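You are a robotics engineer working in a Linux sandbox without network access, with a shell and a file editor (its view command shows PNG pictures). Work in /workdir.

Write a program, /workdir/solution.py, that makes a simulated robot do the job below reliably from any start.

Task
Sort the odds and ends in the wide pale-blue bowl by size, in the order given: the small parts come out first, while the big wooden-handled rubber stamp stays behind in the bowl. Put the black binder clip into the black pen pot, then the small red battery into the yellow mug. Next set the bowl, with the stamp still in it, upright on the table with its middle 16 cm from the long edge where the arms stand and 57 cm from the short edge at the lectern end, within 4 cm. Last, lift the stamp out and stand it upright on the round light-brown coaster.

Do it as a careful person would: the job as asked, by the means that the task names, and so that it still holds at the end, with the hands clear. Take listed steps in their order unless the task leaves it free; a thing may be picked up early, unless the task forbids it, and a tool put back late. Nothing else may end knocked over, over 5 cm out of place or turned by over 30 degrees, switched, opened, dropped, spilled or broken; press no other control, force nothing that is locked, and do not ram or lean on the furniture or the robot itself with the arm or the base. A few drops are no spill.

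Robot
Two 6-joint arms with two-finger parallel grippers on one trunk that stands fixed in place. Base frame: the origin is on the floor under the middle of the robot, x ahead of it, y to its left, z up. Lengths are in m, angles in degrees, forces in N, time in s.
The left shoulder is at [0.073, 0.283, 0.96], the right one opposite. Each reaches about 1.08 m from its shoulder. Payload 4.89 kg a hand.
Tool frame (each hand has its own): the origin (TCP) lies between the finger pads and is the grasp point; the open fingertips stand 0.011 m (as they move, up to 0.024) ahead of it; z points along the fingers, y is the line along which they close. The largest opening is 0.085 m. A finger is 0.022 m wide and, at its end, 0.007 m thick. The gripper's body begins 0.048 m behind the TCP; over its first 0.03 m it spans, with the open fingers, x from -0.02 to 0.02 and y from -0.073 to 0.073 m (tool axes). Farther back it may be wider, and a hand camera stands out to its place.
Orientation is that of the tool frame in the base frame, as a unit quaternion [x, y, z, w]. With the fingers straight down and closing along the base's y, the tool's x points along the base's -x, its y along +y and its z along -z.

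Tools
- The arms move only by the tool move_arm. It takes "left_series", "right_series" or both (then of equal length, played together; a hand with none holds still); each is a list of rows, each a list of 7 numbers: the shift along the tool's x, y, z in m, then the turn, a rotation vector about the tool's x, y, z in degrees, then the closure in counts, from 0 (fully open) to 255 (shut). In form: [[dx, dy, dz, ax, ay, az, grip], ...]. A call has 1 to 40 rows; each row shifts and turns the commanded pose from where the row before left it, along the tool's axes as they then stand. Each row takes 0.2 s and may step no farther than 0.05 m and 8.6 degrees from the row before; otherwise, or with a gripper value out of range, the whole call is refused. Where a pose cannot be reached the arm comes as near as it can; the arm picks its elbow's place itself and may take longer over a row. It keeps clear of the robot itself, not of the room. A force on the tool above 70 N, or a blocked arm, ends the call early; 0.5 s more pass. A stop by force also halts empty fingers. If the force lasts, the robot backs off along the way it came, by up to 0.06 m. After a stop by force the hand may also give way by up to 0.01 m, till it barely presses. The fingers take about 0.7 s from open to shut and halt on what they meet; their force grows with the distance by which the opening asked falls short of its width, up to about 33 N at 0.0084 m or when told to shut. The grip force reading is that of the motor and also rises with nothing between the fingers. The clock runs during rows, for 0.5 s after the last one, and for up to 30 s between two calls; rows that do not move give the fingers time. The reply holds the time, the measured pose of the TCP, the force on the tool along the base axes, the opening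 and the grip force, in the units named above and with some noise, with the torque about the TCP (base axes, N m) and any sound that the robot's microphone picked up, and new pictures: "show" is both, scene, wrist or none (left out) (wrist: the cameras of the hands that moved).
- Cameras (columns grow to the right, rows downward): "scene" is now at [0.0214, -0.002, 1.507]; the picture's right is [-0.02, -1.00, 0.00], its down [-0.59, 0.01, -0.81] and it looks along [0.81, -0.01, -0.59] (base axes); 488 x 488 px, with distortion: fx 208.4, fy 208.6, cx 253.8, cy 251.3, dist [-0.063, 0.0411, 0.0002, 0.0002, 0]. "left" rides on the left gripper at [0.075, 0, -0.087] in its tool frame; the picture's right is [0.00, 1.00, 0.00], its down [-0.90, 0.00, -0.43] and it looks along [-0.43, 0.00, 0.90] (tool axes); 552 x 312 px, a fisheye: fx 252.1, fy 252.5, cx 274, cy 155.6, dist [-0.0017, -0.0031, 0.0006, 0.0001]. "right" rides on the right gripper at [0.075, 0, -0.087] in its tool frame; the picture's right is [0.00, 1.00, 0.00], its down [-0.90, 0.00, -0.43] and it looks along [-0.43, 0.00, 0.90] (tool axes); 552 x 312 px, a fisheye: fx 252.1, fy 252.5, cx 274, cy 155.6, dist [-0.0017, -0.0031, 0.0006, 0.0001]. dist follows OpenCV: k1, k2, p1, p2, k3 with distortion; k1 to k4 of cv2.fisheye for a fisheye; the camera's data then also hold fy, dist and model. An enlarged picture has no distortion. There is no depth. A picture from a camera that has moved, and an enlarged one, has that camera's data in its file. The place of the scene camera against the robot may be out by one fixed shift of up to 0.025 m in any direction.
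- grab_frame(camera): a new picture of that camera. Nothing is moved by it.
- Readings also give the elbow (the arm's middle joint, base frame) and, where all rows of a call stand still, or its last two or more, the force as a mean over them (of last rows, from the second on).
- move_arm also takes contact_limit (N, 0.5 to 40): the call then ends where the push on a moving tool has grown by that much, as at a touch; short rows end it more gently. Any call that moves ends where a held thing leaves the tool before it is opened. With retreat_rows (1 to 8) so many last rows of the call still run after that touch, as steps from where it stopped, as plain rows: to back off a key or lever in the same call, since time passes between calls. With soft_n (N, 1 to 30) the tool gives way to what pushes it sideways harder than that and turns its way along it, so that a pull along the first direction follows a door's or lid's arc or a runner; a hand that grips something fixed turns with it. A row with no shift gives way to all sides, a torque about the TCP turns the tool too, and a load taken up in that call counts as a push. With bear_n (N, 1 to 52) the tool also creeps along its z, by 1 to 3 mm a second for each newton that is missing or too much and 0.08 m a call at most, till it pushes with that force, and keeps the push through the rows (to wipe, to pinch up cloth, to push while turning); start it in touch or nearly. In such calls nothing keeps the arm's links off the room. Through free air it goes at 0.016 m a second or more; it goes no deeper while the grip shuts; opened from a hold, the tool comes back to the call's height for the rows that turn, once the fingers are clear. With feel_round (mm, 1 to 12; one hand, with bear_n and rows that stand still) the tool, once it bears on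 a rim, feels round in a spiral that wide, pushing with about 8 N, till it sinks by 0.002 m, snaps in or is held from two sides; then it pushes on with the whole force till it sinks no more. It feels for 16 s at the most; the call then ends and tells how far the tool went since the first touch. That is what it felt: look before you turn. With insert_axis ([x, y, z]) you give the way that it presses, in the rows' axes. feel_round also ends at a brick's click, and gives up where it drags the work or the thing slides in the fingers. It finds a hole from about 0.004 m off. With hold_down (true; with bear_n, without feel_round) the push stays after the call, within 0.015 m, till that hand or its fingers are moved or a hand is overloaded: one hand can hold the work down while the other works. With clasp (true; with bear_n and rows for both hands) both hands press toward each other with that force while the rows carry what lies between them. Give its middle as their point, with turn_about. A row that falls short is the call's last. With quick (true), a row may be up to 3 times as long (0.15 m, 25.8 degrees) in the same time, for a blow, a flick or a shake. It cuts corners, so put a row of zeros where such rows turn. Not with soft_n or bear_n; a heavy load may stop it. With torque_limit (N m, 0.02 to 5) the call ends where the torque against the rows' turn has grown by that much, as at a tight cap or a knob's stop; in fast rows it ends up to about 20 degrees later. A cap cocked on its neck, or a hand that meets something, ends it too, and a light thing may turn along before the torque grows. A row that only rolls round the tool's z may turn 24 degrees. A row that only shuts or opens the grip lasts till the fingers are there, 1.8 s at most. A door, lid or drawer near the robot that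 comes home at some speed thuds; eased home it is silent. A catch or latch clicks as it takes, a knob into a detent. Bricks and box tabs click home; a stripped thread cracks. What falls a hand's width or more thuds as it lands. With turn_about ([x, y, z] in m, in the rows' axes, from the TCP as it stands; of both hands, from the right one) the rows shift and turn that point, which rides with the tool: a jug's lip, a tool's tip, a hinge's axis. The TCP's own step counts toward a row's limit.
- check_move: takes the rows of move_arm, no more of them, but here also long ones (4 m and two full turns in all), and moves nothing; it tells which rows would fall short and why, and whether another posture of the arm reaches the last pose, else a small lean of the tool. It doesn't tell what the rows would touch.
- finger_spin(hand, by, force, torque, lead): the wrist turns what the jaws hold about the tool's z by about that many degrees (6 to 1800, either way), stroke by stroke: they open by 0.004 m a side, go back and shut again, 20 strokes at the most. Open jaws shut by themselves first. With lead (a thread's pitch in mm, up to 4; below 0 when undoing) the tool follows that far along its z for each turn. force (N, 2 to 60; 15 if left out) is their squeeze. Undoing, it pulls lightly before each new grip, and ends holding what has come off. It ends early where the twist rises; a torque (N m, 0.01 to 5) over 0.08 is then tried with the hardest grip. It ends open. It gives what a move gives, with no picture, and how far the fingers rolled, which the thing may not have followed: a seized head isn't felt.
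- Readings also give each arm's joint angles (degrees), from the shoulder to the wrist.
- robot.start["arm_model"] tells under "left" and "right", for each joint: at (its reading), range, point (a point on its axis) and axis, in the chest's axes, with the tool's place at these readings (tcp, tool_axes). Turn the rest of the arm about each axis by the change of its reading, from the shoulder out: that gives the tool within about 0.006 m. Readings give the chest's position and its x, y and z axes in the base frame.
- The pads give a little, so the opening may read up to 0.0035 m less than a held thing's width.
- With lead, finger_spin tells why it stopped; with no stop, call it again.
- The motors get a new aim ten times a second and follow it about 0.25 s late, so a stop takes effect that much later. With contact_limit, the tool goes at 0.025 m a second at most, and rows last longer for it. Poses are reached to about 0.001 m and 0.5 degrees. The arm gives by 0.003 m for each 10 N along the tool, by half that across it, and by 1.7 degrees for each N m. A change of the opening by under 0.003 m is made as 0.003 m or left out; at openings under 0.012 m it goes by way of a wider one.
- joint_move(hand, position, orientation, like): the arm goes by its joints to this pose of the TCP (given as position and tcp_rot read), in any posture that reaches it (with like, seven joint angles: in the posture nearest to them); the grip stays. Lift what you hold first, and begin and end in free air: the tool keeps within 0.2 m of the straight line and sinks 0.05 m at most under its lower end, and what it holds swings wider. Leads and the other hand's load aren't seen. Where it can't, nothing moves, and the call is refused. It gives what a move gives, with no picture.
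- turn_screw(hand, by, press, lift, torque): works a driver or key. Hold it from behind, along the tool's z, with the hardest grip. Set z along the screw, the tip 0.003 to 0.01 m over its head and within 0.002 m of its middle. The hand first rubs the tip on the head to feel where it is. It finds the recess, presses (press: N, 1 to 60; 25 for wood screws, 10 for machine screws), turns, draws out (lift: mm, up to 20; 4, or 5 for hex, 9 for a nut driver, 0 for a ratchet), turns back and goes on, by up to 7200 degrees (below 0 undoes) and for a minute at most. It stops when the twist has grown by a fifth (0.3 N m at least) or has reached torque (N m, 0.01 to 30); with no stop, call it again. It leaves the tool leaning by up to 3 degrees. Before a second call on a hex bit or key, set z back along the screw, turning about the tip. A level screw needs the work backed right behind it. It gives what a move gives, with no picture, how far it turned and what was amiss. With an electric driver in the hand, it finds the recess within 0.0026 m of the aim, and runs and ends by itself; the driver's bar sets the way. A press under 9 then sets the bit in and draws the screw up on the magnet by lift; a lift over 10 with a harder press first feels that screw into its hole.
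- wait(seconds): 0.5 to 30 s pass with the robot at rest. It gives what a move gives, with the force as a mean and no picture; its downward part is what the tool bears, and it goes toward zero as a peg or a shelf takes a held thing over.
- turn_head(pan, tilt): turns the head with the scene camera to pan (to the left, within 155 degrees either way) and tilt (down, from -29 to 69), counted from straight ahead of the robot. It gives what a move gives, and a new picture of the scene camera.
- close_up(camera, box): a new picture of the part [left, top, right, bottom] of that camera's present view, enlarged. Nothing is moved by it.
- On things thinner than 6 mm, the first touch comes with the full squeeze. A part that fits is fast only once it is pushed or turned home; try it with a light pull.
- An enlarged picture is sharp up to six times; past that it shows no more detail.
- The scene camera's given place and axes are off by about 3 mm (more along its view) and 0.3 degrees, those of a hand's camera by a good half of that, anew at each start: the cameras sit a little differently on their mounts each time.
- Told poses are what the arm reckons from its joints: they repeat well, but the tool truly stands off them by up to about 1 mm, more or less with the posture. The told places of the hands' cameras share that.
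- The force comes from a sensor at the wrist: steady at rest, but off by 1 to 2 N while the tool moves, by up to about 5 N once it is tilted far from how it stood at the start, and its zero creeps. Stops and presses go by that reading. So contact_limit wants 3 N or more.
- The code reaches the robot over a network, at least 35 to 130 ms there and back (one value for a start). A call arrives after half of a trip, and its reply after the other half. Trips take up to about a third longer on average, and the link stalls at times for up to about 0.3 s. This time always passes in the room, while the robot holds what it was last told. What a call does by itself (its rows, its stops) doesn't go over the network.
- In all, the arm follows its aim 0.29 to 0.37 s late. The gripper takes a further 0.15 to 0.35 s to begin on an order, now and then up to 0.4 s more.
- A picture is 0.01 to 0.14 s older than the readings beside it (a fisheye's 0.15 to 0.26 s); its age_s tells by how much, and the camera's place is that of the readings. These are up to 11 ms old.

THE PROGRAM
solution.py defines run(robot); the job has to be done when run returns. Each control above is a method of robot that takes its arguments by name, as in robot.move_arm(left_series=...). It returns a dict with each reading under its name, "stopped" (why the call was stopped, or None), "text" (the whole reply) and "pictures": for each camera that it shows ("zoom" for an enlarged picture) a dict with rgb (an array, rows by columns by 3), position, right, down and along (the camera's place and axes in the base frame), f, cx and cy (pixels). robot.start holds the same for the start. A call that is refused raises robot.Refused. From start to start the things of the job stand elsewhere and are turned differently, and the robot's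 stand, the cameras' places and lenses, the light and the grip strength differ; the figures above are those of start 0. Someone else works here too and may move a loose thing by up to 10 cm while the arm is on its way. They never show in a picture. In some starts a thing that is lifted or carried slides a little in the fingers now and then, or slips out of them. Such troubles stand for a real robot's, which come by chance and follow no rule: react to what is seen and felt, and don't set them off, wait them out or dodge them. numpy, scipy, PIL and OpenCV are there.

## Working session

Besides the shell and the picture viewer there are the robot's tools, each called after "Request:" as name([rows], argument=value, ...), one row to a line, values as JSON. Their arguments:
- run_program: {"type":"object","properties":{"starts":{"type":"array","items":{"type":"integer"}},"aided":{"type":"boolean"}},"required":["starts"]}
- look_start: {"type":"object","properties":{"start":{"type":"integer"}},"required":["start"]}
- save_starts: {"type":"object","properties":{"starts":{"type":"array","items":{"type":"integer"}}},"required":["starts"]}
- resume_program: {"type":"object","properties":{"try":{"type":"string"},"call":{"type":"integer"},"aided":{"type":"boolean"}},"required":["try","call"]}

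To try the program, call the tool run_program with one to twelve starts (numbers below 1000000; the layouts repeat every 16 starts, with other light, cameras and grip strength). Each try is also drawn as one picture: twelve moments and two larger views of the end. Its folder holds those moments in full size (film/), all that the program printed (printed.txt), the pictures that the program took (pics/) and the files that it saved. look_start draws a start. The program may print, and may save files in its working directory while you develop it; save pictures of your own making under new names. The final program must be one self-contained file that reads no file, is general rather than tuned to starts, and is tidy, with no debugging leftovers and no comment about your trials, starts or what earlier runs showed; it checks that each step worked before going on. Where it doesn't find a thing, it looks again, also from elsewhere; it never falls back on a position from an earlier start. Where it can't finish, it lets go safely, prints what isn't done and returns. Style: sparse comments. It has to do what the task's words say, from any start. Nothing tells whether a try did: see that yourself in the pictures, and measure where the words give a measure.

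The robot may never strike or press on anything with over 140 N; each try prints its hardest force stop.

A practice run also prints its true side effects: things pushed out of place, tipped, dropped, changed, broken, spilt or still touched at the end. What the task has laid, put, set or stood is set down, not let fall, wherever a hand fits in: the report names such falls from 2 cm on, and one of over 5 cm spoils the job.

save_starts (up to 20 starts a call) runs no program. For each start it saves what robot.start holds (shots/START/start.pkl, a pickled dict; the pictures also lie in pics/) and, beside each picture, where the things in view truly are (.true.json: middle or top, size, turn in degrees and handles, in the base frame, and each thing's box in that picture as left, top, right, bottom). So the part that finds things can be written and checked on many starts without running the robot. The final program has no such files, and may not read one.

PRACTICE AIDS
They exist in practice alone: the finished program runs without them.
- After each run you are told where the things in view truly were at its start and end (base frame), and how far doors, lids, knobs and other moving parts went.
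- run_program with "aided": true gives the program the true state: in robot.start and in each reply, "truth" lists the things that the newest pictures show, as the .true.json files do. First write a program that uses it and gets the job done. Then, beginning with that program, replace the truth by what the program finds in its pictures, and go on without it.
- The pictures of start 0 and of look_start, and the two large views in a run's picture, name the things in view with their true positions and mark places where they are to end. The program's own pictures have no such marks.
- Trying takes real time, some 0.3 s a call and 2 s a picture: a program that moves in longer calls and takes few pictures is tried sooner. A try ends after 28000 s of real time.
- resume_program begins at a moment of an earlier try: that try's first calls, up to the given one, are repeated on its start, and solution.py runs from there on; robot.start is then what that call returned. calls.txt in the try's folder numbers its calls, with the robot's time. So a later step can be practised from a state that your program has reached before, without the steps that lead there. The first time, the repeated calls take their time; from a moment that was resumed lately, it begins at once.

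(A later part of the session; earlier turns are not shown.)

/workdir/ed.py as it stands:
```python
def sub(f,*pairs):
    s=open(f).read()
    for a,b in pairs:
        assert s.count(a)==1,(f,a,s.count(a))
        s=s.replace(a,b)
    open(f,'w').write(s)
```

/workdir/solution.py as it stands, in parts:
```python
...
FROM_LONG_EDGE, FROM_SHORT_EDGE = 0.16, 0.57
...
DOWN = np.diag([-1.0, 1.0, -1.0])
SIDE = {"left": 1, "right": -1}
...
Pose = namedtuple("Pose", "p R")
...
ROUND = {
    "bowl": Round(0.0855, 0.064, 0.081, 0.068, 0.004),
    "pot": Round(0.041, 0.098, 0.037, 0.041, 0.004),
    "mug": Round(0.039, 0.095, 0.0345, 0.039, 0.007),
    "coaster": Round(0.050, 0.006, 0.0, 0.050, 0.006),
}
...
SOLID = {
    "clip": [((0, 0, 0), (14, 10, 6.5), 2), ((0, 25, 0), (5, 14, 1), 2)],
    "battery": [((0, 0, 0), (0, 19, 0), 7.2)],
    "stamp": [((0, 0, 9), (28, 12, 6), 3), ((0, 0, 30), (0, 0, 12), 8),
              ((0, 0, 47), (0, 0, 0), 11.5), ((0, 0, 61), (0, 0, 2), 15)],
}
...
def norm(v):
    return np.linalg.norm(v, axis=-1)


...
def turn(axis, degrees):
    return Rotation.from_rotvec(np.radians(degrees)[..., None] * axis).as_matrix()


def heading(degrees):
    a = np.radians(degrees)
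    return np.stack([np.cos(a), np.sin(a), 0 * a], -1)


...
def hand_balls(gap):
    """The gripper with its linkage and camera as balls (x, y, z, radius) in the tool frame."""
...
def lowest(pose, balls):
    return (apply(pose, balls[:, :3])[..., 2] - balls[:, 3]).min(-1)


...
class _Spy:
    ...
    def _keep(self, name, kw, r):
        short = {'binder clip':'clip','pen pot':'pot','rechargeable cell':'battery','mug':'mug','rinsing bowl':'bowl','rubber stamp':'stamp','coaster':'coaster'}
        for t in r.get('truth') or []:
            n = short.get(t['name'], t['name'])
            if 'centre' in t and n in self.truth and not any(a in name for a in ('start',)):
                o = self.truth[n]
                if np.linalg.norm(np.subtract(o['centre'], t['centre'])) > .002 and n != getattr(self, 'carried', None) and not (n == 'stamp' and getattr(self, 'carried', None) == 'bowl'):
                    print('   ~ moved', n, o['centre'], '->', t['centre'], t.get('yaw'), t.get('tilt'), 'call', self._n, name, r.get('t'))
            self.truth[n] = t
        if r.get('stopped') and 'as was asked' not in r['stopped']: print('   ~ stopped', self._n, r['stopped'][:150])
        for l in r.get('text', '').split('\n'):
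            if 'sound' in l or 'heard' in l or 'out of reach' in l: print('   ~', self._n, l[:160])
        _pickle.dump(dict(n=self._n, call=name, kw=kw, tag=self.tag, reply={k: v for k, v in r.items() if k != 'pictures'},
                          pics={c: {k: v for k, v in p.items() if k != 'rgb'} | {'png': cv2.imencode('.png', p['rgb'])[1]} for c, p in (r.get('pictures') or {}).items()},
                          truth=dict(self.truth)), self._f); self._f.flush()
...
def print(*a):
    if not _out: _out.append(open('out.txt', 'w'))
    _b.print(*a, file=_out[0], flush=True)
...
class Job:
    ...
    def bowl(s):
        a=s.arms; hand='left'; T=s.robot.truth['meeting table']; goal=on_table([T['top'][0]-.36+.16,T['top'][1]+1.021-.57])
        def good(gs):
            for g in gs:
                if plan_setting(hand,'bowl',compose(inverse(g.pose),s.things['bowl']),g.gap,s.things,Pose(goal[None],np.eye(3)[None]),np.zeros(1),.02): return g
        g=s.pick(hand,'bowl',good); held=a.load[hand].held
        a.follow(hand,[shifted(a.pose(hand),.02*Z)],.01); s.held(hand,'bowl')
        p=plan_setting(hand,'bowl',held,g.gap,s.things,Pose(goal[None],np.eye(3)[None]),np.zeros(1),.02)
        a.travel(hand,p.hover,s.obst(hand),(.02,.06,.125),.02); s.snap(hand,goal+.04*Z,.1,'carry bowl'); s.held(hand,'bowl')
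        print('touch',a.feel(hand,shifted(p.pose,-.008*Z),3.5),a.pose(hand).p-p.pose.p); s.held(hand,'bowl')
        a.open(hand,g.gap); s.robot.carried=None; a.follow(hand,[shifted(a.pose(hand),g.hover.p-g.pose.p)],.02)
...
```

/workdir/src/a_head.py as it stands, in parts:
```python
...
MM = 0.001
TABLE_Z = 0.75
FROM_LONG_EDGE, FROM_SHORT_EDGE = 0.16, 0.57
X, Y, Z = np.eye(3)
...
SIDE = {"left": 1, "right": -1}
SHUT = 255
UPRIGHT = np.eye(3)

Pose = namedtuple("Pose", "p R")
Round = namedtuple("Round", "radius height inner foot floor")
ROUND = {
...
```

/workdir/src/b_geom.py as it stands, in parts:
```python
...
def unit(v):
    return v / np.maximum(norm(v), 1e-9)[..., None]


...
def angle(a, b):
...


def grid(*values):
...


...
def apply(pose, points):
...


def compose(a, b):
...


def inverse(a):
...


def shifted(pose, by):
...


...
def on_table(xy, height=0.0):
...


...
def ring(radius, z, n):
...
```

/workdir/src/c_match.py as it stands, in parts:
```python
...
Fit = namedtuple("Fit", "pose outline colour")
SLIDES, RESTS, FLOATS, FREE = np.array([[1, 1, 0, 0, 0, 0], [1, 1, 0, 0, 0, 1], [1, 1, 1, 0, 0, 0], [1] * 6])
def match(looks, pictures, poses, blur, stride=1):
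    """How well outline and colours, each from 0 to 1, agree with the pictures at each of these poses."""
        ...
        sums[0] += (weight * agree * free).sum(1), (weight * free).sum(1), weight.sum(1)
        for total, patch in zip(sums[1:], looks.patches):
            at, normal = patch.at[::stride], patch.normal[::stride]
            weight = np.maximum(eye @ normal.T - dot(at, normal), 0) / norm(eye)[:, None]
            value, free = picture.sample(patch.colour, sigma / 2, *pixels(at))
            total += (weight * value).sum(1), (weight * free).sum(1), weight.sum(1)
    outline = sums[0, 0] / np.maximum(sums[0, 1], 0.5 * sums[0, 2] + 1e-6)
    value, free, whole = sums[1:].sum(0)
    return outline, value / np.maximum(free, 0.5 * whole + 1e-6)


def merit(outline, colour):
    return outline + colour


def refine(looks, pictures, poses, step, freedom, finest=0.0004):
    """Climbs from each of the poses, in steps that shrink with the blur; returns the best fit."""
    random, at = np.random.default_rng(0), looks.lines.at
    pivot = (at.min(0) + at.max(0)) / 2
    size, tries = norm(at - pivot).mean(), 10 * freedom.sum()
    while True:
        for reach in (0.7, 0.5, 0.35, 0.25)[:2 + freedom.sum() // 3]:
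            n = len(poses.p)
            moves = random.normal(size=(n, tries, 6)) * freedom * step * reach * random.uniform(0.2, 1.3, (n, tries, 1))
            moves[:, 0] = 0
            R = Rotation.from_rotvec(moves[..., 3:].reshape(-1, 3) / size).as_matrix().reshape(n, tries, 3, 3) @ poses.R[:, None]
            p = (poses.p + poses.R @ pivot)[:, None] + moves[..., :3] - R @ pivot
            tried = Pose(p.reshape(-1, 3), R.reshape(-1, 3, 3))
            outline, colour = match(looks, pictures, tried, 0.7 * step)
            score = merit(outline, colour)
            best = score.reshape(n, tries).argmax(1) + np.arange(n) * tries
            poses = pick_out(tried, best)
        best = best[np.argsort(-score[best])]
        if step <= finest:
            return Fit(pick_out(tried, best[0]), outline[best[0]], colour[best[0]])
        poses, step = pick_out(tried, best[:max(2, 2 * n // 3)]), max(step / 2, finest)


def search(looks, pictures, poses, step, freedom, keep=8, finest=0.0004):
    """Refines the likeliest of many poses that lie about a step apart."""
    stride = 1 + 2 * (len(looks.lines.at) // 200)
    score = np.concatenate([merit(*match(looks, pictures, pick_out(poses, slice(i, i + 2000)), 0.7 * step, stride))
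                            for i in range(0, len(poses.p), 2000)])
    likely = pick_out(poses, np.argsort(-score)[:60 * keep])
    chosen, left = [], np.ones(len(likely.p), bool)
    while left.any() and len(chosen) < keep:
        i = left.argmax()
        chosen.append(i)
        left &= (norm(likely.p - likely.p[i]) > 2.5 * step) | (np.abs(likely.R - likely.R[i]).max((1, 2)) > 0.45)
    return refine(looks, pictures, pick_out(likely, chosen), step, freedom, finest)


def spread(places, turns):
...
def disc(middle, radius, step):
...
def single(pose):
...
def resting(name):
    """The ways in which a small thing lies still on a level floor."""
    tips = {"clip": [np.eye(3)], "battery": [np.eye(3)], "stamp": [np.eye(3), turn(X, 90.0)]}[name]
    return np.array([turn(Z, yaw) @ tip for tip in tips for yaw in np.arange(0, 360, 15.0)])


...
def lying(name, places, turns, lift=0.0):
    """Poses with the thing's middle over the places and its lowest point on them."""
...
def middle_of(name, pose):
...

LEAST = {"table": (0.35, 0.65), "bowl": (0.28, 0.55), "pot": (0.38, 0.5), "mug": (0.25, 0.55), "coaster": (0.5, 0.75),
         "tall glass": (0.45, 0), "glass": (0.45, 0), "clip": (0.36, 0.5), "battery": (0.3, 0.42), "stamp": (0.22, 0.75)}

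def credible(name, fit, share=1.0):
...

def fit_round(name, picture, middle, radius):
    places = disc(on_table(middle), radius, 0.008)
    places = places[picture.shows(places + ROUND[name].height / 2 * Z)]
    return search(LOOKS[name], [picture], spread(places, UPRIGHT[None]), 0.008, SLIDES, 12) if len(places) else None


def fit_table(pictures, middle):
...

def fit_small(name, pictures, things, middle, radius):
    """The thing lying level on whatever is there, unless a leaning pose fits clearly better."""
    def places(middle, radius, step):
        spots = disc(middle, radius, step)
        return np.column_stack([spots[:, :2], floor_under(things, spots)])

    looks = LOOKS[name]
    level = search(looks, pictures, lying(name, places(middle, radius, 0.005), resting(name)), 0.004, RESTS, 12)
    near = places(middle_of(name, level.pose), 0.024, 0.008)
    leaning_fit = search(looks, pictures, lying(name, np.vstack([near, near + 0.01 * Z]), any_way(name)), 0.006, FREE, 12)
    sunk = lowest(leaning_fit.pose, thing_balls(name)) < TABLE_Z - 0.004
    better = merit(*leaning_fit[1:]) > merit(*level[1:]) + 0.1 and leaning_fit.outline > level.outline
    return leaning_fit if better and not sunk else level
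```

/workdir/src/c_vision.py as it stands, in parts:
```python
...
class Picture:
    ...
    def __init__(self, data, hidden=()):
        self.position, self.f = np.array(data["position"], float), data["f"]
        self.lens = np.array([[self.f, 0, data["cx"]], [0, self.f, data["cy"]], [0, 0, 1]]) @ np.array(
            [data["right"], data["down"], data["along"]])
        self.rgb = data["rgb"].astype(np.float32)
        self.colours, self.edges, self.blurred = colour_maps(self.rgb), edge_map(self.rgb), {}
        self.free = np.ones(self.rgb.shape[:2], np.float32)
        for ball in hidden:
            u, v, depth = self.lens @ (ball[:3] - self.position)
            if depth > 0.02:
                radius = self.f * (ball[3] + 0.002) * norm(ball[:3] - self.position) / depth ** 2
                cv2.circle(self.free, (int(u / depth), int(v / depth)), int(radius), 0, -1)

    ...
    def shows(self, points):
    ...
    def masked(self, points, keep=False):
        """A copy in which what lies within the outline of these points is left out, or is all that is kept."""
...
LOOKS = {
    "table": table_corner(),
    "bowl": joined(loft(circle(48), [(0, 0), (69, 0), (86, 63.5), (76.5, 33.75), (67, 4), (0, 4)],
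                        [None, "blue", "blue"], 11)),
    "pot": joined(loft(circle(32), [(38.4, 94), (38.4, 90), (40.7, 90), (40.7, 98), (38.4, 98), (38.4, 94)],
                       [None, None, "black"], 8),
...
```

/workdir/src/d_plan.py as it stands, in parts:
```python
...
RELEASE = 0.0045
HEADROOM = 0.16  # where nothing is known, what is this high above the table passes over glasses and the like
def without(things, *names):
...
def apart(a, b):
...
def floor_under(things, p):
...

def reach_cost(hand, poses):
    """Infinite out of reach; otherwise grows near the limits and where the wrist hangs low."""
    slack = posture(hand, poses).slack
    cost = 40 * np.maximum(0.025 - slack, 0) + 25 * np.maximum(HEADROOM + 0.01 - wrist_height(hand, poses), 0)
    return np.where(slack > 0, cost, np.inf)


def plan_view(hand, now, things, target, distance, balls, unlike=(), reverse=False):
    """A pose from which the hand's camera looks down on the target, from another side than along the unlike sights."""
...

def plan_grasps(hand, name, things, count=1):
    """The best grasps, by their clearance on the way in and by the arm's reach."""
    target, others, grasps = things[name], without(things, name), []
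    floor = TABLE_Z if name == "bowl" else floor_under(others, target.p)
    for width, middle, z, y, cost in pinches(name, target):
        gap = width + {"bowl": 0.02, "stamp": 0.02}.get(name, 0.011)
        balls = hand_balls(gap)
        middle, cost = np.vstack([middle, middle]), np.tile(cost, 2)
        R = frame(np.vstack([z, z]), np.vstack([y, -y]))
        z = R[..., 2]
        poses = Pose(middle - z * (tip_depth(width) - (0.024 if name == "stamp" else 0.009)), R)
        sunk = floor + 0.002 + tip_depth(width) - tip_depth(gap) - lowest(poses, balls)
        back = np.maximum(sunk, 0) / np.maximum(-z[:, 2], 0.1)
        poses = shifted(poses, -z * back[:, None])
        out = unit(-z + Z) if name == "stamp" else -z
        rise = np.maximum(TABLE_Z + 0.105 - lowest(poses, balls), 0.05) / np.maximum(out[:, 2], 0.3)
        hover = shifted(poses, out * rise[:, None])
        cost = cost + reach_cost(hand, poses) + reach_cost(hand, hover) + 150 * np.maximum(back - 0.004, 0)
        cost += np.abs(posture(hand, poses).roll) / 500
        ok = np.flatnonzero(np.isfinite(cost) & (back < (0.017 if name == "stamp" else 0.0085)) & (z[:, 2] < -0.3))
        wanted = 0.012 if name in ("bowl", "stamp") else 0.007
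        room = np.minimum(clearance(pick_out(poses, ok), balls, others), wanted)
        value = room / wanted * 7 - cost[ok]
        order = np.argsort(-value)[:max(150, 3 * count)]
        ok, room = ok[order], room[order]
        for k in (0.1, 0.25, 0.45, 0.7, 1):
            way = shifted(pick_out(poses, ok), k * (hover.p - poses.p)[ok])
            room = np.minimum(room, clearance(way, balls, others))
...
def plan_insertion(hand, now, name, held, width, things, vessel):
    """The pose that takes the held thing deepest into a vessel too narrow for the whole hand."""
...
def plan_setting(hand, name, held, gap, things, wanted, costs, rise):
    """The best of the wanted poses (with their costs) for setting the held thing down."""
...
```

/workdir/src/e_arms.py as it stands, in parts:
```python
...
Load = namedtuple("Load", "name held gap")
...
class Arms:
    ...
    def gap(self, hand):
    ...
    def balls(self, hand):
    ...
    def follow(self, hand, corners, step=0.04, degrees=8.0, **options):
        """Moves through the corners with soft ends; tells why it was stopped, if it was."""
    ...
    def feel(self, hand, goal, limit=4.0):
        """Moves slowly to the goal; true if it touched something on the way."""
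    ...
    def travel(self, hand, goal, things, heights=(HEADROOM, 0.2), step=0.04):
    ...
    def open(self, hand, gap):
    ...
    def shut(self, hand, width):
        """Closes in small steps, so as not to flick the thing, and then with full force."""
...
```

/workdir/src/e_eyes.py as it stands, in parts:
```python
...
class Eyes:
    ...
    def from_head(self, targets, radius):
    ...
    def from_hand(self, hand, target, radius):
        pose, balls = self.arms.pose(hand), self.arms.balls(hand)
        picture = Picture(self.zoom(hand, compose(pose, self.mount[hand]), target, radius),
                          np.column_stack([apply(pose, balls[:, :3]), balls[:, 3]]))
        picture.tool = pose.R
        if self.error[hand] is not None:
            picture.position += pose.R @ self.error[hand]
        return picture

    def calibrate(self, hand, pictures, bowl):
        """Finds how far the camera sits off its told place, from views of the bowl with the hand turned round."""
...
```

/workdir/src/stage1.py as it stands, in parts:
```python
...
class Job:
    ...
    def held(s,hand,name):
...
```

```bash
cd /workdir && cat > src/e_scout.py <<'E'
# ---------------------------------------------------------------- finding things

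class Stuck(Exception):
    """The job cannot go on."""


class Scout:
    """Keeps track of where things are, by taking the hands' cameras to them."""

    def __init__(self, robot, arms):
        self.arms, self.eyes = arms, Eyes(robot, arms)
        self.things, self.table = {}, None

    def obstacles(self, hand):
        load = self.arms.load[hand]
        return without(self.things, load.name, *self.within(load.name)) if load else self.things

    def is_in(self, name, vessel):
        return (name in self.things and vessel in self.things
                and apart(middle_of(name, self.things[name]), self.things[vessel].p) < ROUND[vessel].radius - 0.004)

    def within(self, vessel):
        return [name for name in SOLID if vessel in ROUND and self.is_in(name, vessel)]

    def put(self, name, pose):
        for inside in self.within(name):
            self.things[inside] = compose(compose(pose, inverse(self.things[name])), self.things[inside])
        self.things[name] = pose

    def park(self, hand):
        return self.arms.travel(hand, Pose(PARKING * [1, SIDE[hand], 1], DOWN), self.obstacles(hand))

    def go(self, hand, pose, heights=(HEADROOM, 0.2), step=0.04):
        for other in SIDE.keys() - {hand}:
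            self.park(other)
        return self.arms.travel(hand, pose, self.obstacles(hand), heights, step)

    def look(self, hand, target, distance, radius, **wishes):
        """A picture of the target by that hand, or by the other if it is out of reach and nothing is held."""
        for hand in [hand] if self.arms.load[hand] else sorted(SIDE, key=lambda other: other != hand):
            pose = plan_view(hand, self.arms.pose(hand), self.obstacles(hand), target, distance, self.arms.balls(hand), **wishes)
            if pose is not None:
                self.go(hand, pose)
                return self.eyes.from_hand(hand, target, radius)
        return None

    def look_again(self, first, target, radius, **wishes):
        other = self.look(first.hand, target, 0.22, radius, unlike=[unit(target - first.position)], **wishes)
        return [first, other] if other else [first]

    def on_top(self, points, margin=0.0):
        x, y = np.moveaxis(apply(inverse(self.table), points)[..., :2], -1, 0)
        return (x > margin) & (x < TABLE_DEPTH - margin) & (y < -margin)

    def sweep(self, hand, first):
        """Wide views of the table, outward from the first place."""
        x, y = grid(np.arange(0.1, 0.6, 0.2), np.arange(-1.5, -0.05, 0.2))
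        places = apply(self.table, np.column_stack([x, y, 0 * x]))
        for place in [on_table(first), *places[np.argsort(apart(places, first))]]:
            picture = self.look(hand if self.arms.load[hand] else nearer_hand(place), place, 0.34, 0.18)
            if picture:
                yield picture, place

    def survey(self):
        for hand in SIDE:
            self.park(hand)
        self.find_table()
        self.park("left")
        targets = [apply(self.table, np.array([[0.3, y, 0]]))[0] for y in (-0.35, -0.75, -1.15)]
        pictures = self.eyes.from_head(targets, 0.33)
        for name in ("bowl", "mug", "pot", "coaster", "tall glass", "glass"):
            fits = [fit_round(name, picture, target, 0.4, self.on_top) for picture, target in zip(pictures, targets)]
            fits = [fit for fit in fits if credible(name, fit)]
            if fits:
                pose = self.things[name] = max(fits, key=merit).pose
                pictures = [picture.masked(apply(pose, LOOKS[name].lines.at * 1.08)) for picture in pictures]

    def find_table(self):
        """Measures the table's near corner at the lectern end, which is to the robot's left."""
        for xy in ((0.62, 0.76), (0.62, 0.6), (0.5, 0.9), (0.75, 0.9), (0.45, 0.65)):
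            corner = self.look("left", on_table(xy), 0.42, 0.32)
            fit = fit_table([corner], on_table(xy)) if corner else None
            if credible("table", fit):
                edge = self.look("left", apply(fit.pose, np.array([[0.03, -FROM_SHORT_EDGE, 0]]))[0], 0.42, 0.32)
                fit = refine(LOOKS["table"], [corner, edge] if edge else [corner], single(fit.pose), 0.008, RESTS, 0.001)
                if credible("table", fit):
                    self.table = fit.pose
                    return
        raise Stuck("the corner of the table is not to be seen")

    def notice(self, name, picture, middle, radius):
        fit = fit_round(name, self.clear_view(name, picture), middle, radius, self.on_top) if picture else None
        if credible(name, fit):
            self.put(name, fit.pose)
        return credible(name, fit)

    def clear_view(self, name, picture):
        if name == "coaster":
            for other in self.things.keys() & {"bowl", "pot", "mug"}:
                picture = picture.masked(apply(self.things[other], LOOKS[other].lines.at))
        return picture

    def find_round(self, hand, name):
        """Returns a close picture from above, with the thing in its middle."""
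        def close_look():
            for _ in range(3):
                aim = self.things[name].p
                picture = self.look(hand, aim + 0.6 * ROUND[name].height * Z, 0.22, ROUND[name].radius + 0.035)
                if not self.notice(name, picture, aim, 0.11):
                    break
                if apart(self.things[name].p, aim) < 0.025:
                    return picture
            return None

        picture = close_look() if name in self.things else None
        if picture:
            return picture
        for wide, place in self.sweep(hand, self.things[name].p if name in self.things else self.arms.pose(hand).p):
            picture = self.notice(name, wide, place, 0.2) and close_look()
            if picture:
                return picture
        raise Stuck(f"the {name} is not to be seen")

    def look_into_bowl(self, hand, wanted):
        """Finds the bowl and, of the wanted things, those that are in it."""
        for _ in range(3):
            above = self.find_round(hand, "bowl")
            bowl, fresh = self.things["bowl"], self.eyes.error[above.hand] is None
            pictures = self.look_again(above, bowl.p + 0.03 * Z, 0.1, reverse=fresh)
            if fresh and len(pictures) == 2 and pictures[1].hand == above.hand:
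                self.eyes.calibrate(above.hand, pictures, bowl)
            fits = [refine(LOOKS["bowl"], [picture], single(bowl), 0.004, SLIDES) for picture in pictures]
            if credible("bowl", fits[-1]) and apart(fits[0].pose.p, fits[-1].pose.p) < 0.008:
                break
        self.put("bowl", Pose(np.mean([fit.pose.p for fit in fits], 0), UPRIGHT))
        rim = self.things["bowl"].p + ring(ROUND["bowl"].inner, ROUND["bowl"].height, 24)
        inside, found = [picture.masked(rim, keep=True) for picture in pictures], []
        for name in wanted:
            fit = fit_small(name, pictures if name == "stamp" else inside, self.things, self.things["bowl"].p, 0.066)
            if credible(name, fit):
                self.things[name] = fit.pose
                found.append(name)
        return found

    def look_into(self, hand, name, vessel):
        """Whether the thing is in the pot or the mug."""
        picture, shape = self.find_round(hand, vessel), ROUND[vessel]
        at = self.things[vessel].p
        floor = picture.masked(at + ring(shape.inner - 0.003, shape.floor, 24), keep=True)
        fit = fit_small(name, [floor], self.things, at, 0.03)
        if credible(name, fit, 0.75):
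            self.things[name] = shifted(fit.pose, (at - middle_of(name, fit.pose)) * [1, 1, 0])
        return credible(name, fit, 0.75)

    def look_at(self, hand, name, place):
        """Whether the thing lies or stands in the open near this place."""
        above = self.look(hand, place + 0.02 * Z, 0.22, 0.085)
        if above:
            fit = fit_small(name, self.look_again(above, place + 0.02 * Z, 0.085), self.things, place, 0.055)
            if credible(name, fit, 1.2 if name == "stamp" else 1.05):
                self.things[name] = fit.pose
                return True
        return False

    def find_small(self, hand, name):
        """Looks where the thing was last known to be, and from there outward."""
        if name not in self.things:
            self.things[name] = self.things.get("bowl", self.arms.pose(hand))
        last = on_table(middle_of(name, self.things[name]))
        others = [other for other in self.within("bowl") if other != name]

        def in_vessel(vessel):
            if vessel == "bowl":
                return name in self.look_into_bowl(hand, [name, *others])
            if vessel == "coaster":
                self.find_round(hand, vessel)
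                return self.look_at(hand, name, self.things[vessel].p)
            return self.look_into(hand, name, vessel)

        homes = [vessel for vessel in (TARGET[name], "bowl") if vessel in self.things]
        near = [vessel for vessel in homes if apart(last, self.things[vessel].p) < ROUND[vessel].radius + 0.04]
        del self.things[name]
        if any(in_vessel(vessel) for vessel in near):
            return
        for n, (picture, place) in enumerate(self.sweep(hand, last)):
            for spot in spots_like(name, picture, self.things, place, 0.17, self.on_top):
                if self.look_at(picture.hand, name, spot):
                    return
            if n == 0 and any(in_vessel(vessel) for vessel in homes):
                return
        raise Stuck(f"the {name} is not to be seen")
E
cat > src/f_job.py <<'E'
# ---------------------------------------------------------------- the job

STEPS = {"clip": "the binder clip is not in the pen pot", "battery": "the battery is not in the mug",
         "bowl": "the bowl is not in its place", "stamp": "the stamp does not stand on the coaster"}
Plan = namedtuple("Plan", "name grasp target")


class Job:
    def __init__(self, robot):
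        self.arms = Arms(robot)
        self.scout = Scout(robot, self.arms)
        self.things = self.scout.things
        self.confirmed, self.missed, self.way_out = set(), [], None

    def goal(self):
        return apply(self.scout.table, np.array([[FROM_LONG_EDGE, -FROM_SHORT_EDGE, 0]]))[0]

    def done(self, name):
        if name not in self.confirmed:
            return False
        pose = self.things[name]
        if name == "bowl":
            return apart(pose.p, self.goal()) < 0.028
        if name == "stamp":
            return angle(pose.R[:, 2], Z) < 10 and apart(pose.p, self.things["coaster"].p) < 0.022
        return self.scout.is_in(name, TARGET[name])

    def hand_for(self, name):
        ends = [self.things[n].p for n in (name if name in self.things else "bowl", TARGET.get(name)) if n in self.things]
        return nearer_hand(np.mean(ends + [self.goal()] * (name == "bowl" or not ends), 0))

    def locate(self, name):
        if name == "bowl":
            if "stamp" in self.scout.within("bowl") and not self.scout.look_into_bowl(self.hand_for(name), ["stamp"]):
                self.scout.find_small(self.hand_for(name), "stamp")
            elif "stamp" not in self.scout.within("bowl"):
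                self.scout.find_round(self.hand_for(name), name)
        else:
            self.scout.find_small(self.hand_for(name), name)
        self.confirmed.add(name)
E
echo
```

```text
(no output)
```

```bash
cd /workdir && cat > src/f_job.py <<'E'
# ---------------------------------------------------------------- the job

STEPS = {"clip": "the binder clip is not in the pen pot", "battery": "the battery is not in the mug",
         "bowl": "the bowl is not in its place", "stamp": "the stamp does not stand on the coaster"}
CARRYING = {"clip": ((0.12, 0.17), 0.04), "battery": ((0.12, 0.17), 0.04),  # heights to try, and the length of a row
            "bowl": ((0.03, 0.06, 0.125, 0.17), 0.02), "stamp": ((0.05, 0.085, 0.12, 0.17), 0.03)}
TRIES = 8


class Job:
    def __init__(self, robot):
        self.arms = Arms(robot)
        self.scout = Scout(robot, self.arms)
        self.things = self.scout.things
        self.finished, self.missed = set(), []
        self.grasp = self.way_out = self.doubted = None

    def work(self):
        self.scout.survey()
        for name in [*STEPS, "bowl"]:
            self.see_to(name)

    def see_to(self, name):
        """Looks, and acts, until the thing is seen to be where it belongs."""
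        if name not in self.finished:
            self.look_ahead(name)
        self.finished.discard(name)
        for attempt in range(TRIES + 1):
            self.locate(name)
            strayed = name == "bowl" and "stamp" not in self.finished and not self.scout.is_in("stamp", "bowl")
            if self.in_place(name) and not strayed:
                self.finished.add(name)
                return
            if attempt == TRIES:
                raise Stuck(f"the {name} could not be moved")
            if name == "stamp" and not self.in_place("bowl"):
                self.see_to("bowl")
            elif strayed:
                self.bring("stamp", "bowl")
            else:
                self.bring(name, TARGET[name])

    def goal(self):
        return apply(self.scout.table, np.array([[FROM_LONG_EDGE, -FROM_SHORT_EDGE, 0]]))[0]

    def in_place(self, name):
        pose = self.things[name]
        if name == "bowl":
            return apart(pose.p, self.goal()) < 0.028
        if name == "stamp":
            return angle(pose.R[:, 2], Z) < 10 and apart(pose.p, self.things["coaster"].p) < 0.022
        return self.scout.is_in(name, TARGET[name])

    def hand_for(self, name):
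        ends = [self.things[n].p for n in (name if name in self.things else "bowl", TARGET[name]) if n in self.things]
        return nearer_hand(np.mean(ends if len(ends) == 2 else [*ends, self.goal()], 0))

    def look_ahead(self, name):
        if name == "bowl":
            picture = self.scout.look(self.hand_for(name), self.goal(), 0.34, 0.22)
            for other in self.things.keys() & TARGET.values() - {"table"}:
                self.scout.notice(other, picture, self.things[other].p, 0.11)
        else:
            self.scout.find_round(self.hand_for(name), TARGET[name])

    def locate(self, name):
        hand = self.hand_for(name)
        if name != "bowl":
            self.scout.find_small(hand, name)
        elif "stamp" in self.finished:
            self.scout.find_round(hand, name)
        else:
            inside = self.scout.is_in("stamp", "bowl")
            self.scout.find_small(hand, "stamp")
            if not inside:
                self.scout.find_round(hand, name)

    def placing(self, name, target, grasp, held):
        hand, yaws = grasp.hand, turn(Z, np.arange(0, 360, 10.0))
        if target in ("pot", "mug"):
            return plan_insertion(hand, grasp.hover, name, held, grasp.width, self.things, target)
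        if target == "table":
            wanted = spread(disc(self.goal(), 0.02, 0.01), UPRIGHT[None])
            costs, rise = 250 * apart(wanted.p, self.goal()), 0.03
        elif target == "coaster":
            wanted = spread(on_table(self.things[target].p, ROUND[target].floor)[None], yaws)
            costs, rise = 0, 0.04
        else:
            floor = disc(on_table(self.things[target].p, ROUND[target].floor), 0.025, 0.025)
            wanted = lying(name, floor, yaws[::2] if name == "stamp" else yaws[::2] @ self.things[name].R)
            costs, rise = 0, 0.09
        return plan_setting(hand, name, held, grasp.gap, self.things, wanted, costs, rise)

    def choose(self, name, target):
        """The grasp that is best both for taking the thing and for putting it down."""
        first = self.hand_for(name)
        for hand in sorted(SIDE, key=lambda other: other != first):
            best, most, planned = None, -np.inf, 0
            for grasp in plan_grasps(hand, name, self.things, 400, self.missed):
                place = self.placing(name, target, grasp, compose(inverse(grasp.pose), self.things[name]))
                if place and grasp.score + place.score > most:
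                    best, most = grasp, grasp.score + place.score
                planned += 1
                if target in ("pot", "mug") and planned >= (3 if best else 8):
                    break
            if best:
                return best
        return None

    def bring(self, name, target):
        self.grasp = self.choose(name, target)
        if not self.grasp and name in SOLID and not self.scout.is_in(name, "bowl"):
            self.grasp, target = self.choose(name, "bowl"), "bowl"  # from there it can be taken anew, by either hand
        try:
            if self.grasp:
                self.take(name, self.grasp)
                self.deliver(name, target, self.grasp)
        except Lost as lost:
            self.fell(name, lost)
        except Setback:
            pass
        self.back_off()

    def fell(self, name, lost):
        pose = lost.args[0]
        self.scout.put(name, Pose(on_table(pose.p), UPRIGHT if name == "bowl" else pose.R))

    def unmoved(self, hand, names):
        """Whether the hand, from where it is, sees the things where they were."""
        first = names[0]
        picture = self.scout.eyes.from_hand(hand, middle_of(first, self.things[first]), 0.1)
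        for name in names:
            pose = self.things[name]
            fit = refine(LOOKS[name], [self.scout.clear_view(name, picture)], single(pose), 0.004, SLIDES)
            if not credible(name, fit, 0.7) or apart(fit.pose.p, pose.p) > (0.003 if name in SOLID else 0.005):
                return False
        return True

    def take(self, name, grasp):
        arms, hand, pose = self.arms, grasp.hand, self.things[name]
        arms.open(hand, grasp.gap)
        if not self.scout.go(hand, grasp.hover):
            self.missed.append(grasp.pose)
            raise Setback
        hidden = self.doubted is not None and norm(self.doubted.p - pose.p) < 0.002
        witnesses = ["bowl"] * self.scout.is_in(name, "bowl") + [name] * (not hidden)
        if witnesses and not self.unmoved(hand, witnesses):
            self.doubted = pose
            raise Setback
        self.way_out = grasp.hover
        arms.feel(hand, grasp.pose)
        if norm(arms.pose(hand).p - grasp.pose.p) < 0.003:
            arms.shut(hand, grasp.width)
            if max(0.0015, 0.8 * grasp.width - 0.003) < arms.gap(hand) < grasp.width + 0.004:
                arms.load[hand] = Load(name, compose(inverse(arms.pose(hand)), pose), arms.gap(hand))
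                lift = {"bowl": 0.03, "stamp": 0.085}.get(name)
                arms.follow(hand, [shifted(grasp.pose, lift * Z) if lift else grasp.hover], 0.02)
                self.way_out = None
                return
        self.missed.append(grasp.pose)
        raise Setback

    def deliver(self, name, target, grasp):
        hand = grasp.hand
        for _ in range(4):
            place = self.placing(name, target, grasp, self.arms.load[hand].held)
            if not place or not self.scout.go(hand, place.hover, *CARRYING[name]):
                return
            if target == "table" or self.unmoved(hand, [target]):
                if self.insert(grasp, place) if target in ("pot", "mug") else self.set_down(grasp, place.pose):
                    return
                self.arms.follow(hand, [place.hover], 0.02)
            if target != "table":
                self.scout.find_round(hand, target)

    def insert(self, grasp, place):
        self.way_out = place.hover
        self.arms.feel(grasp.hand, place.pose, 3.0)
        if norm(self.arms.pose(grasp.hand).p - place.pose.p) > 0.012:
            return False
        self.release(grasp.hand, grasp.width + RELEASE)
        return True

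    def set_down(self, grasp, pose):
        """Lowers the thing until it is borne; it may hang lower in the fingers than it did."""
        arms, hand, name = self.arms, grasp.hand, self.arms.load[grasp.hand].name
        for _ in range(4):
            before = arms.pose(hand).p[2]
            touched = arms.feel(hand, shifted(pose, -0.012 * Z), 3.5)
            now = arms.pose(hand).p[2]
            if not touched or now < pose.p[2] + 0.004 or before - now < 0.002:
                break
        if now > pose.p[2] + 0.034:
            return False
        self.way_out = withdrawn(name, arms.pose(hand), hand_balls(grasp.gap))
        self.release(hand, grasp.gap)
        return True

    def release(self, hand, gap):
        load = self.arms.load[hand]
        pose = compose(self.arms.pose(hand), load.held)
        self.arms.open(hand, gap)
        self.scout.put(load.name, Pose(on_table(pose.p), UPRIGHT) if load.name == "bowl" else pose)

    def back_off(self):
        """Puts back what is still held, and takes the hand out of the way."""
        if not self.grasp:
            return
        grasp, hand = self.grasp, self.grasp.hand
        if self.arms.load[hand]:
            name = self.arms.load[hand].name
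            try:
                self.scout.go(hand, shifted(grasp.pose, 0.03 * Z), *CARRYING[name])
                self.set_down(grasp, grasp.pose)
            except Lost as lost:
                self.fell(name, lost)
        if self.arms.grip[hand] == SHUT:
            self.arms.open(hand, grasp.gap)
        if self.way_out:
            self.arms.follow(hand, [self.way_out], 0.02)
        self.arms.open(hand, WIDE_OPEN)
        self.grasp = self.way_out = None


def run(robot):
    job = Job(robot)
    try:
        job.work()
    except (Stuck, robot.Refused) as trouble:
        print(f"Stopped: {trouble}.")
        job.back_off()
    for hand in SIDE:
        job.scout.park(hand)
    left = [text for name, text in STEPS.items() if name not in job.finished]
    print("Not done: " + "; ".join(left) + "." if left else "All done.")
E
python - <<'E'
from ed import sub
sub('src/a_head.py',
 ("TABLE_Z = 0.75\n","TABLE_Z, TABLE_DEPTH = 0.75, 0.72\n"),
 ("SHUT = 255\n","SHUT, WIDE_OPEN = 255, 0.0853\nPARKING = np.array([0.42, 0.5, 1.1])\n"),
 ("\nPose = namedtuple",'TARGET = {"clip": "pot", "battery": "mug", "bowl": "table", "stamp": "coaster"}\n\nPose = namedtuple'))
s=open('src/e_arms.py').read().replace('0.0853','WIDE_OPEN'); open('src/e_arms.py','w').write(s)
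sub('src/e_eyes.py',("picture.tool = pose.R","picture.hand, picture.tool = hand, pose.R"))
sub('src/c_vision.py',("        self.rgb = data","        self.hand = self.tool = None\n        self.rgb = data"))
sub('src/c_match.py',
 ("    return outline, value / np.maximum(free, 0.5 * whole + 1e-6)","    return Fit(poses, outline, value / np.maximum(free, 0.5 * whole + 1e-6))"),
 ("def merit(outline, colour):\n    return outline + colour","def merit(fit):\n    return fit.outline + fit.colour"),
 ('''            outline, colour = match(looks, pictures, tried, 0.7 * step)
            score = merit(outline, colour)
''','''            fits = match(looks, pictures, tried, 0.7 * step)
            score = merit(fits)
'''),
 ("outline[best[0]], colour[best[0]])","fits.outline[best[0]], fits.colour[best[0]])"),
 ("merit(*match(","merit(match("),
 ("merit(*leaning_fit[1:]) > merit(*level[1:])","merit(leaning_fit) > merit(level)"),
 ('{"clip": [np.eye(3)], "battery": [np.eye(3)], "stamp": [np.eye(3), turn(X, 90.0)]}','{"clip": [UPRIGHT, turn(X, 101.0)], "battery": [UPRIGHT], "stamp": [UPRIGHT, turn(X, 90.0)]}'),
 ('"coaster": (0.5, 0.75)','"coaster": (0.3, 0.7)'),('"clip": (0.36, 0.5)','"clip": (0.38, 0.5)'),
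 ('''def fit_round(name, picture, middle, radius):
    places = disc(on_table(middle), radius, 0.008)
    places = places[picture.shows(places + ROUND[name].height / 2 * Z)]
''','''def fit_round(name, picture, middle, radius, allowed):
    places = disc(on_table(middle), radius, 0.008)
    places = places[picture.shows(places + ROUND[name].height / 2 * Z) & allowed(places)]
'''),
 ('''    def places(middle, radius, step):
        spots = disc(middle, radius, step)
        return np.column_stack([spots[:, :2], floor_under(things, spots)])

    looks = LOOKS[name]
    level = search(looks, pictures, lying(name, places(middle, radius, 0.005), resting(name)), 0.004, RESTS, 12)
    near = places(middle_of(name, level.pose), 0.024, 0.008)
''','''    looks = LOOKS[name]
    level = search(looks, pictures, lying(name, floor_spots(things, middle, radius, 0.005), resting(name)), 0.004, RESTS, 12)
    near = floor_spots(things, middle_of(name, level.pose), 0.024, 0.008)
'''),
 ('''def fit_small(''','''def floor_spots(things, middle, radius, step):
    spots = disc(middle, radius, step)
    return np.column_stack([spots[:, :2], floor_under(things, spots)])


def spots_like(name, picture, things, middle, radius, allowed):
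    """Up to three places in the open that are worth a closer look."""
    for vessel in things.keys() & {"bowl", "pot", "mug"}:
        picture = picture.masked(apply(things[vessel], LOOKS[vessel].lines.at))
    places = floor_spots(things, middle, radius, 0.007)
    places = places[picture.shows(places) & allowed(places)]
    for _ in range(3):
        if len(places):
            fit = search(LOOKS[name], [picture], lying(name, places, resting(name)), 0.005, RESTS, 24)
            spot = on_table(middle_of(name, fit.pose))
            places = places[apart(places, spot) > 0.05]
            if credible(name, fit, 0.75):
                yield spot


def fit_small('''))
sub('src/d_plan.py',
 ('''def reach_cost(''','''def nearer_hand(p):
    return "left" if p[1] > -0.02 else "right"


def reach_cost('''),
 ('''def plan_grasps(hand, name, things, count=1):
    """The best grasps, by their clearance on the way in and by the arm's reach."""''','''def withdrawn(name, poses, balls):
    """Where the hand stands before it comes to a thing, and after it has left it."""
    z = poses.R[..., 2]
    out = unit(Z - z) if name == "stamp" else -z
    rise = np.maximum(TABLE_Z + 0.105 - lowest(poses, balls), 0.05) / np.maximum(out[..., 2], 0.3)
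    return shifted(poses, out * rise[..., None])


def plan_grasps(hand, name, things, count, missed=()):
    """The best grasps, by their clearance on the way in and by the arm's reach, and unlike those that missed."""'''),
 ('''        out = unit(-z + Z) if name == "stamp" else -z
        rise = np.maximum(TABLE_Z + 0.105 - lowest(poses, balls), 0.05) / np.maximum(out[:, 2], 0.3)
        hover = shifted(poses, out * rise[:, None])
''','''        hover = withdrawn(name, poses, balls)
'''),
 ('''        ok = np.flatnonzero(np.isfinite(cost) & (back''','''        for other in missed:
            cost += 2 * (norm(poses.p - other.p) < 0.006) * (angle(z, other.R[:, 2]) < 10)
        ok = np.flatnonzero(np.isfinite(cost) & (back'''))
E
cat > src/dev_log.py <<'E'
import pickle as _pickle, time as _time, builtins as _b
_out = []
def _log(*a):
    if not _out: _out.append(open('out.txt', 'w'))
    _b.print(*a, file=_out[0], flush=True)
def _r(v, k=1e3, n=1): return np.round(np.asarray(v, float) * k, n).tolist()
class _Spy:
    def __init__(self, robot):
        self._r = robot; self.Refused = robot.Refused; self.start = robot.start; self._n = 0; self.tag = ''; self.t = 0
        self._f = open('log.pkl', 'wb'); self.truth = {}; self.job = None; self._keep('start', {}, robot.start)
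    def _keep(self, name, kw, r):
        short = {'binder clip':'clip','pen pot':'pot','rechargeable cell':'battery','rinsing bowl':'bowl','rubber stamp':'stamp','water glass':'glass','meeting table':'table'}
        self.t = r.get('t', self.t)
        for t in r.get('truth') or []:
            n = short.get(t['name'], t['name'])
            if 'centre' in t and n in self.truth and np.linalg.norm(np.subtract(self.truth[n]['centre'], t['centre'])) > .003:
                _log('   ~ truth', n, self.truth[n]['centre'], '->', t['centre'], t.get('yaw'), t.get('tilt'), 'call', self._n)
            self.truth[n] = t
        if r.get('stopped'): _log('   ~ stopped', self._n, r['stopped'][:110])
        for l in r.get('text', '').split('\n'):
            if 'sound' in l or 'heard' in l or 'out of reach' in l: _log('   ~', self._n, l[:160])
        _pickle.dump(dict(n=self._n, call=name, kw=kw, tag=self.tag, reply={k: v for k, v in r.items() if k != 'pictures'},
                          pics={c: {k: v for k, v in p.items() if k != 'rgb'} | {'png': cv2.imencode('.png', p['rgb'])[1]} for c, p in (r.get('pictures') or {}).items()},
                          truth=dict(self.truth), things={k: tuple(v) for k, v in self.job.things.items()} if self.job else {},
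                          error=dict(self.job.scout.eyes.error) if self.job else {}), self._f); self._f.flush()
    def __getattr__(self, name):
        def call(**kw):
            r = getattr(self._r, name)(**kw); self._n += 1; self._keep(name, kw, r); return r
        return call
_spy = []
def _err(name, pose):
    t = _spy[0].truth.get(name)
    if not t: return ''
    if name == 'table': return 'rel top %s yaw %.1f' % (_r((pose.p - t['top'])[:2]), np.degrees(np.arctan2(pose.R[1, 0], pose.R[0, 0])))
    c = np.array(t['centre']); p = apply(pose, np.array([{'clip': [0, .0145, 0], 'stamp': [0, 0, .0385]}.get(name, [0, 0, 0.])]))[0]
    if name == 'mug': c = c - .0185 * heading(t['yaw'])
    return 'err %s' % _r((p - c)[:3 if name in SOLID else 2])
_credible = credible
def credible(name, fit, share=1.0):
    ok = _credible(name, fit, share)
    line = (name, 'none') if fit is None else (name, 'ok ' if ok else 'NO ', '%.2f %.2f' % fit[1:], _r(fit.pose.p, 1, 3), 'tilt %.0f' % angle(fit.pose.R[:, 2], Z) if name in SOLID else '', _err(name, fit.pose))
    if line != getattr(credible, 'last', None): _log('      ', _spy[0]._n, *line)
    credible.last = line
    return ok
def _wrap(cls, name, show=lambda r: ''):
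    f = getattr(cls, name)
    def g(self, *a, **k):
        text = name + ' ' + ' '.join(x for x in a if isinstance(x, str)); old = _spy[0].tag; _spy[0].tag = text
        _log('%5.1f #%d' % (_spy[0].t, _spy[0]._n), text); t0 = _time.process_time()
        try: r = f(self, *a, **k)
        except Exception as e:
            _log('   !!', text, type(e).__name__, e if isinstance(e, Stuck) else ''); raise
        finally: _spy[0].tag = old
        s = show(r) if show(r) else ''
        if s: _log('    ->', text, s, 'cpu %.1f' % (_time.process_time() - t0))
        return r
    setattr(cls, name, g)
for _n in ('find_table', 'find_round', 'look_into_bowl', 'look_into', 'look_at', 'survey'): _wrap(Scout, _n)
for _n in ('take', 'deliver', 'back_off', 'look_ahead', 'fell'): _wrap(Job, _n)
for _n in ('unmoved', 'insert', 'set_down'): _wrap(Job, _n, lambda r: '' if r else 'FALSE')
_wrap(Job, 'choose', lambda g: 'NONE' if g is None else '%s score %.1f at %s z %s w %.3f' % (g.hand, g.score, _r(g.pose.p, 1, 3), _r(g.pose.R[:, 2], 1, 2), g.width))
_cal = Eyes.calibrate
def _calibrate(self, hand, *a):
    _cal(self, hand, *a); _log('    calibrated', hand, None if self.error[hand] is None else _r(self.error[hand]))
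Eyes.calibrate = _calibrate
_shut = Arms.shut
def _shut2(self, hand, width):
    _shut(self, hand, width); _log('    shut', self.gap(hand))
Arms.shut = _shut2
_init = Job.__init__
def _init2(self, robot):
    _init(self, robot); robot.job = self
Job.__init__ = _init2
_run = run
def run(robot):
    _spy[:] = [_Spy(robot)]; _out.clear(); t0 = _time.process_time()
    try: _run(_spy[0])
    finally: _log('end t', _spy[0].t, 'calls', _spy[0]._n, 'cpu %.0f' % (_time.process_time() - t0))
E
cat > build.sh <<'E'
#!/bin/bash
cd /workdir; out=solution.py; : > $out; first=1
for f in a_head b_geom c_vision c_match d_plan e_arms e_eyes e_scout f_job "$@"; do
  [ -z "$first" ] && printf '\n\n' >> $out; first=; cat src/$f.py >> $out; done
python -c "import ast;ast.parse(open('solution.py').read())"; wc -l $out
E
chmod +x build.sh; ./build.sh dev_log; python -m pyflakes solution.py 2>&1 | head
```

```text
1463 solution.py
python3.13: No module named pyflakes
```

Request:
run_program(starts=[0], aided=true)

```text
start 0: the program crashed; ended at 46 s after 20 calls; force stops 0; side effects: none; picture: runs/009_start0/film.png
truly, at the start (base frame, m): binder clip middle [0.85, 0.038, 0.762], turned -1.0 degrees; pen pot middle [0.936, 0.173, 0.799], turned -68.0 degrees; rechargeable cell middle [0.841, -0.016, 0.761], turned 0.0 degrees; mug middle [0.743, -0.335, 0.797], turned -32.0 degrees; rinsing bowl middle [0.85, 0.0, 0.783], turned 0.0 degrees; meeting table top [0.94, -0.243, 0.75], turned 0.0 degrees; rubber stamp middle [0.881, -0.005, 0.792], turned 0.0 degrees; coaster middle [1.028, 0.041, 0.753], turned -114.0 degrees; water glass middle [0.71, 0.43, 0.81], turned 0.0 degrees; agenda middle [0.71, 0.582, 0.75], its own corners [[0.612, 0.499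, 0.751], [0.821, 0.517, 0.75], [0.808, 0.665, 0.75], [0.599, 0.647, 0.75]], 100% lying open; sugar sachet middle [0.865, 0.525, 0.752], turned -35.0 degrees
truly, at the end (base frame, m): binder clip middle [0.85, 0.038, 0.762], turned -1.0 degrees; pen pot middle [0.936, 0.173, 0.799], turned -68.0 degrees; rechargeable cell middle [0.841, -0.016, 0.761], turned 0.0 degrees; mug middle [0.743, -0.335, 0.797], turned -32.0 degrees; rinsing bowl middle [0.85, 0.0, 0.783], turned 0.0 degrees; meeting table top [0.94, -0.243, 0.75], turned 0.0 degrees; rubber stamp middle [0.881, -0.005, 0.792], turned 0.0 degrees; coaster middle [1.028, 0.041, 0.753], turned -114.0 degrees; tall glass middle [0.93, -0.25, 0.825], turned 0.0 degrees; evaluation form middle [1.18, 0.11, 0.75], its own corners [[1.102, 0.212, 0.75], [1.11, 0.002, 0.75], [1.258, 0.008, 0.751], [1.25, 0.218, 0.751]], 100% lying open; speech timer middle [1.12, -0.19, 0.793], turned -90.0 degrees; start and stop key middle [1.09, -0.242, 0.808], slid to -0.0 (shut 0.0, open 0.002); timer power switch middle [1.041, -0.284, 0.775], slid to 0.0 (shut 0.0, open 0.012); reset key middle [1.09, -0.288, 0.808], slid to -0.0 (shut 0.0, open 0.002); timing report middle [1.12, 0.335, 0.75], its own corners [[1.22, 0.254, 0.75], [1.23, 0.401, 0.75], [1.02, 0.416, 0.75], [1.01, 0.269, 0.75]], 100% lying open; water glass middle [0.71, 0.43, 0.81], turned 0.0 degrees
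truly, parts that move: phone stopwatch key slides from 0 (shut) to 1 (open) mm: -0 at the start, -0 to -0 on the way, -0 at the end; speech length dial turns from 0 (shut) to 180 (open) degrees: 0 at the start, 0 to 0 on the way, 0 at the end; timer power switch slides from 0 (shut) to 12 (open) mm: 0 at the start, 0 to 0 on the way, 0 at the end; reset key slides from 0 (shut) to 2 (open) mm: -0 at the start, -0 to -0 on the way, -0 at the end; start and stop key slides from 0 (shut) to 2 (open) mm: -0 at the start, -0 to -0 on the way, -0 at the end
Traceback (most recent call last):
  File "solution.py", line 1462, in run
    try: _run(_spy[0])
         ~~~~^^^^^^^^^
  File "solution.py", line 1376, in run
    job.work()
    ~~~~~~~~^^
  File "solution.py", line 1169, in work
    self.see_to(name)
    ~~~~~~~~~~~^^^^^^
  File "solution.py", line 1189, in see_to
    self.bring(name, TARGET[name])
    ~~~~~~~~~~^^^^^^^^^^^^^^^^^^^^
  File "solution.py", line 1264, in bring
    self.take(name, self.grasp)
    ~~~~~~~~~^^^^^^^^^^^^^^^^^^
  File "solution.py", line 1435, in g
    try: r = f(self, *a, **k)
             ~^^^^^^^^^^^^^^^
  File "solution.py", line 1294, in take
    witnesses = ["bowl"] * self.scout.is_in(name, "bowl") + [name] * (not hidden)
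                ~~~~~~~~~^~~~~~~~~~~~~~~~~~~~~~~~~~~~~~~~
TypeError: can't multiply sequence by non-int of type 'numpy.bool'
```

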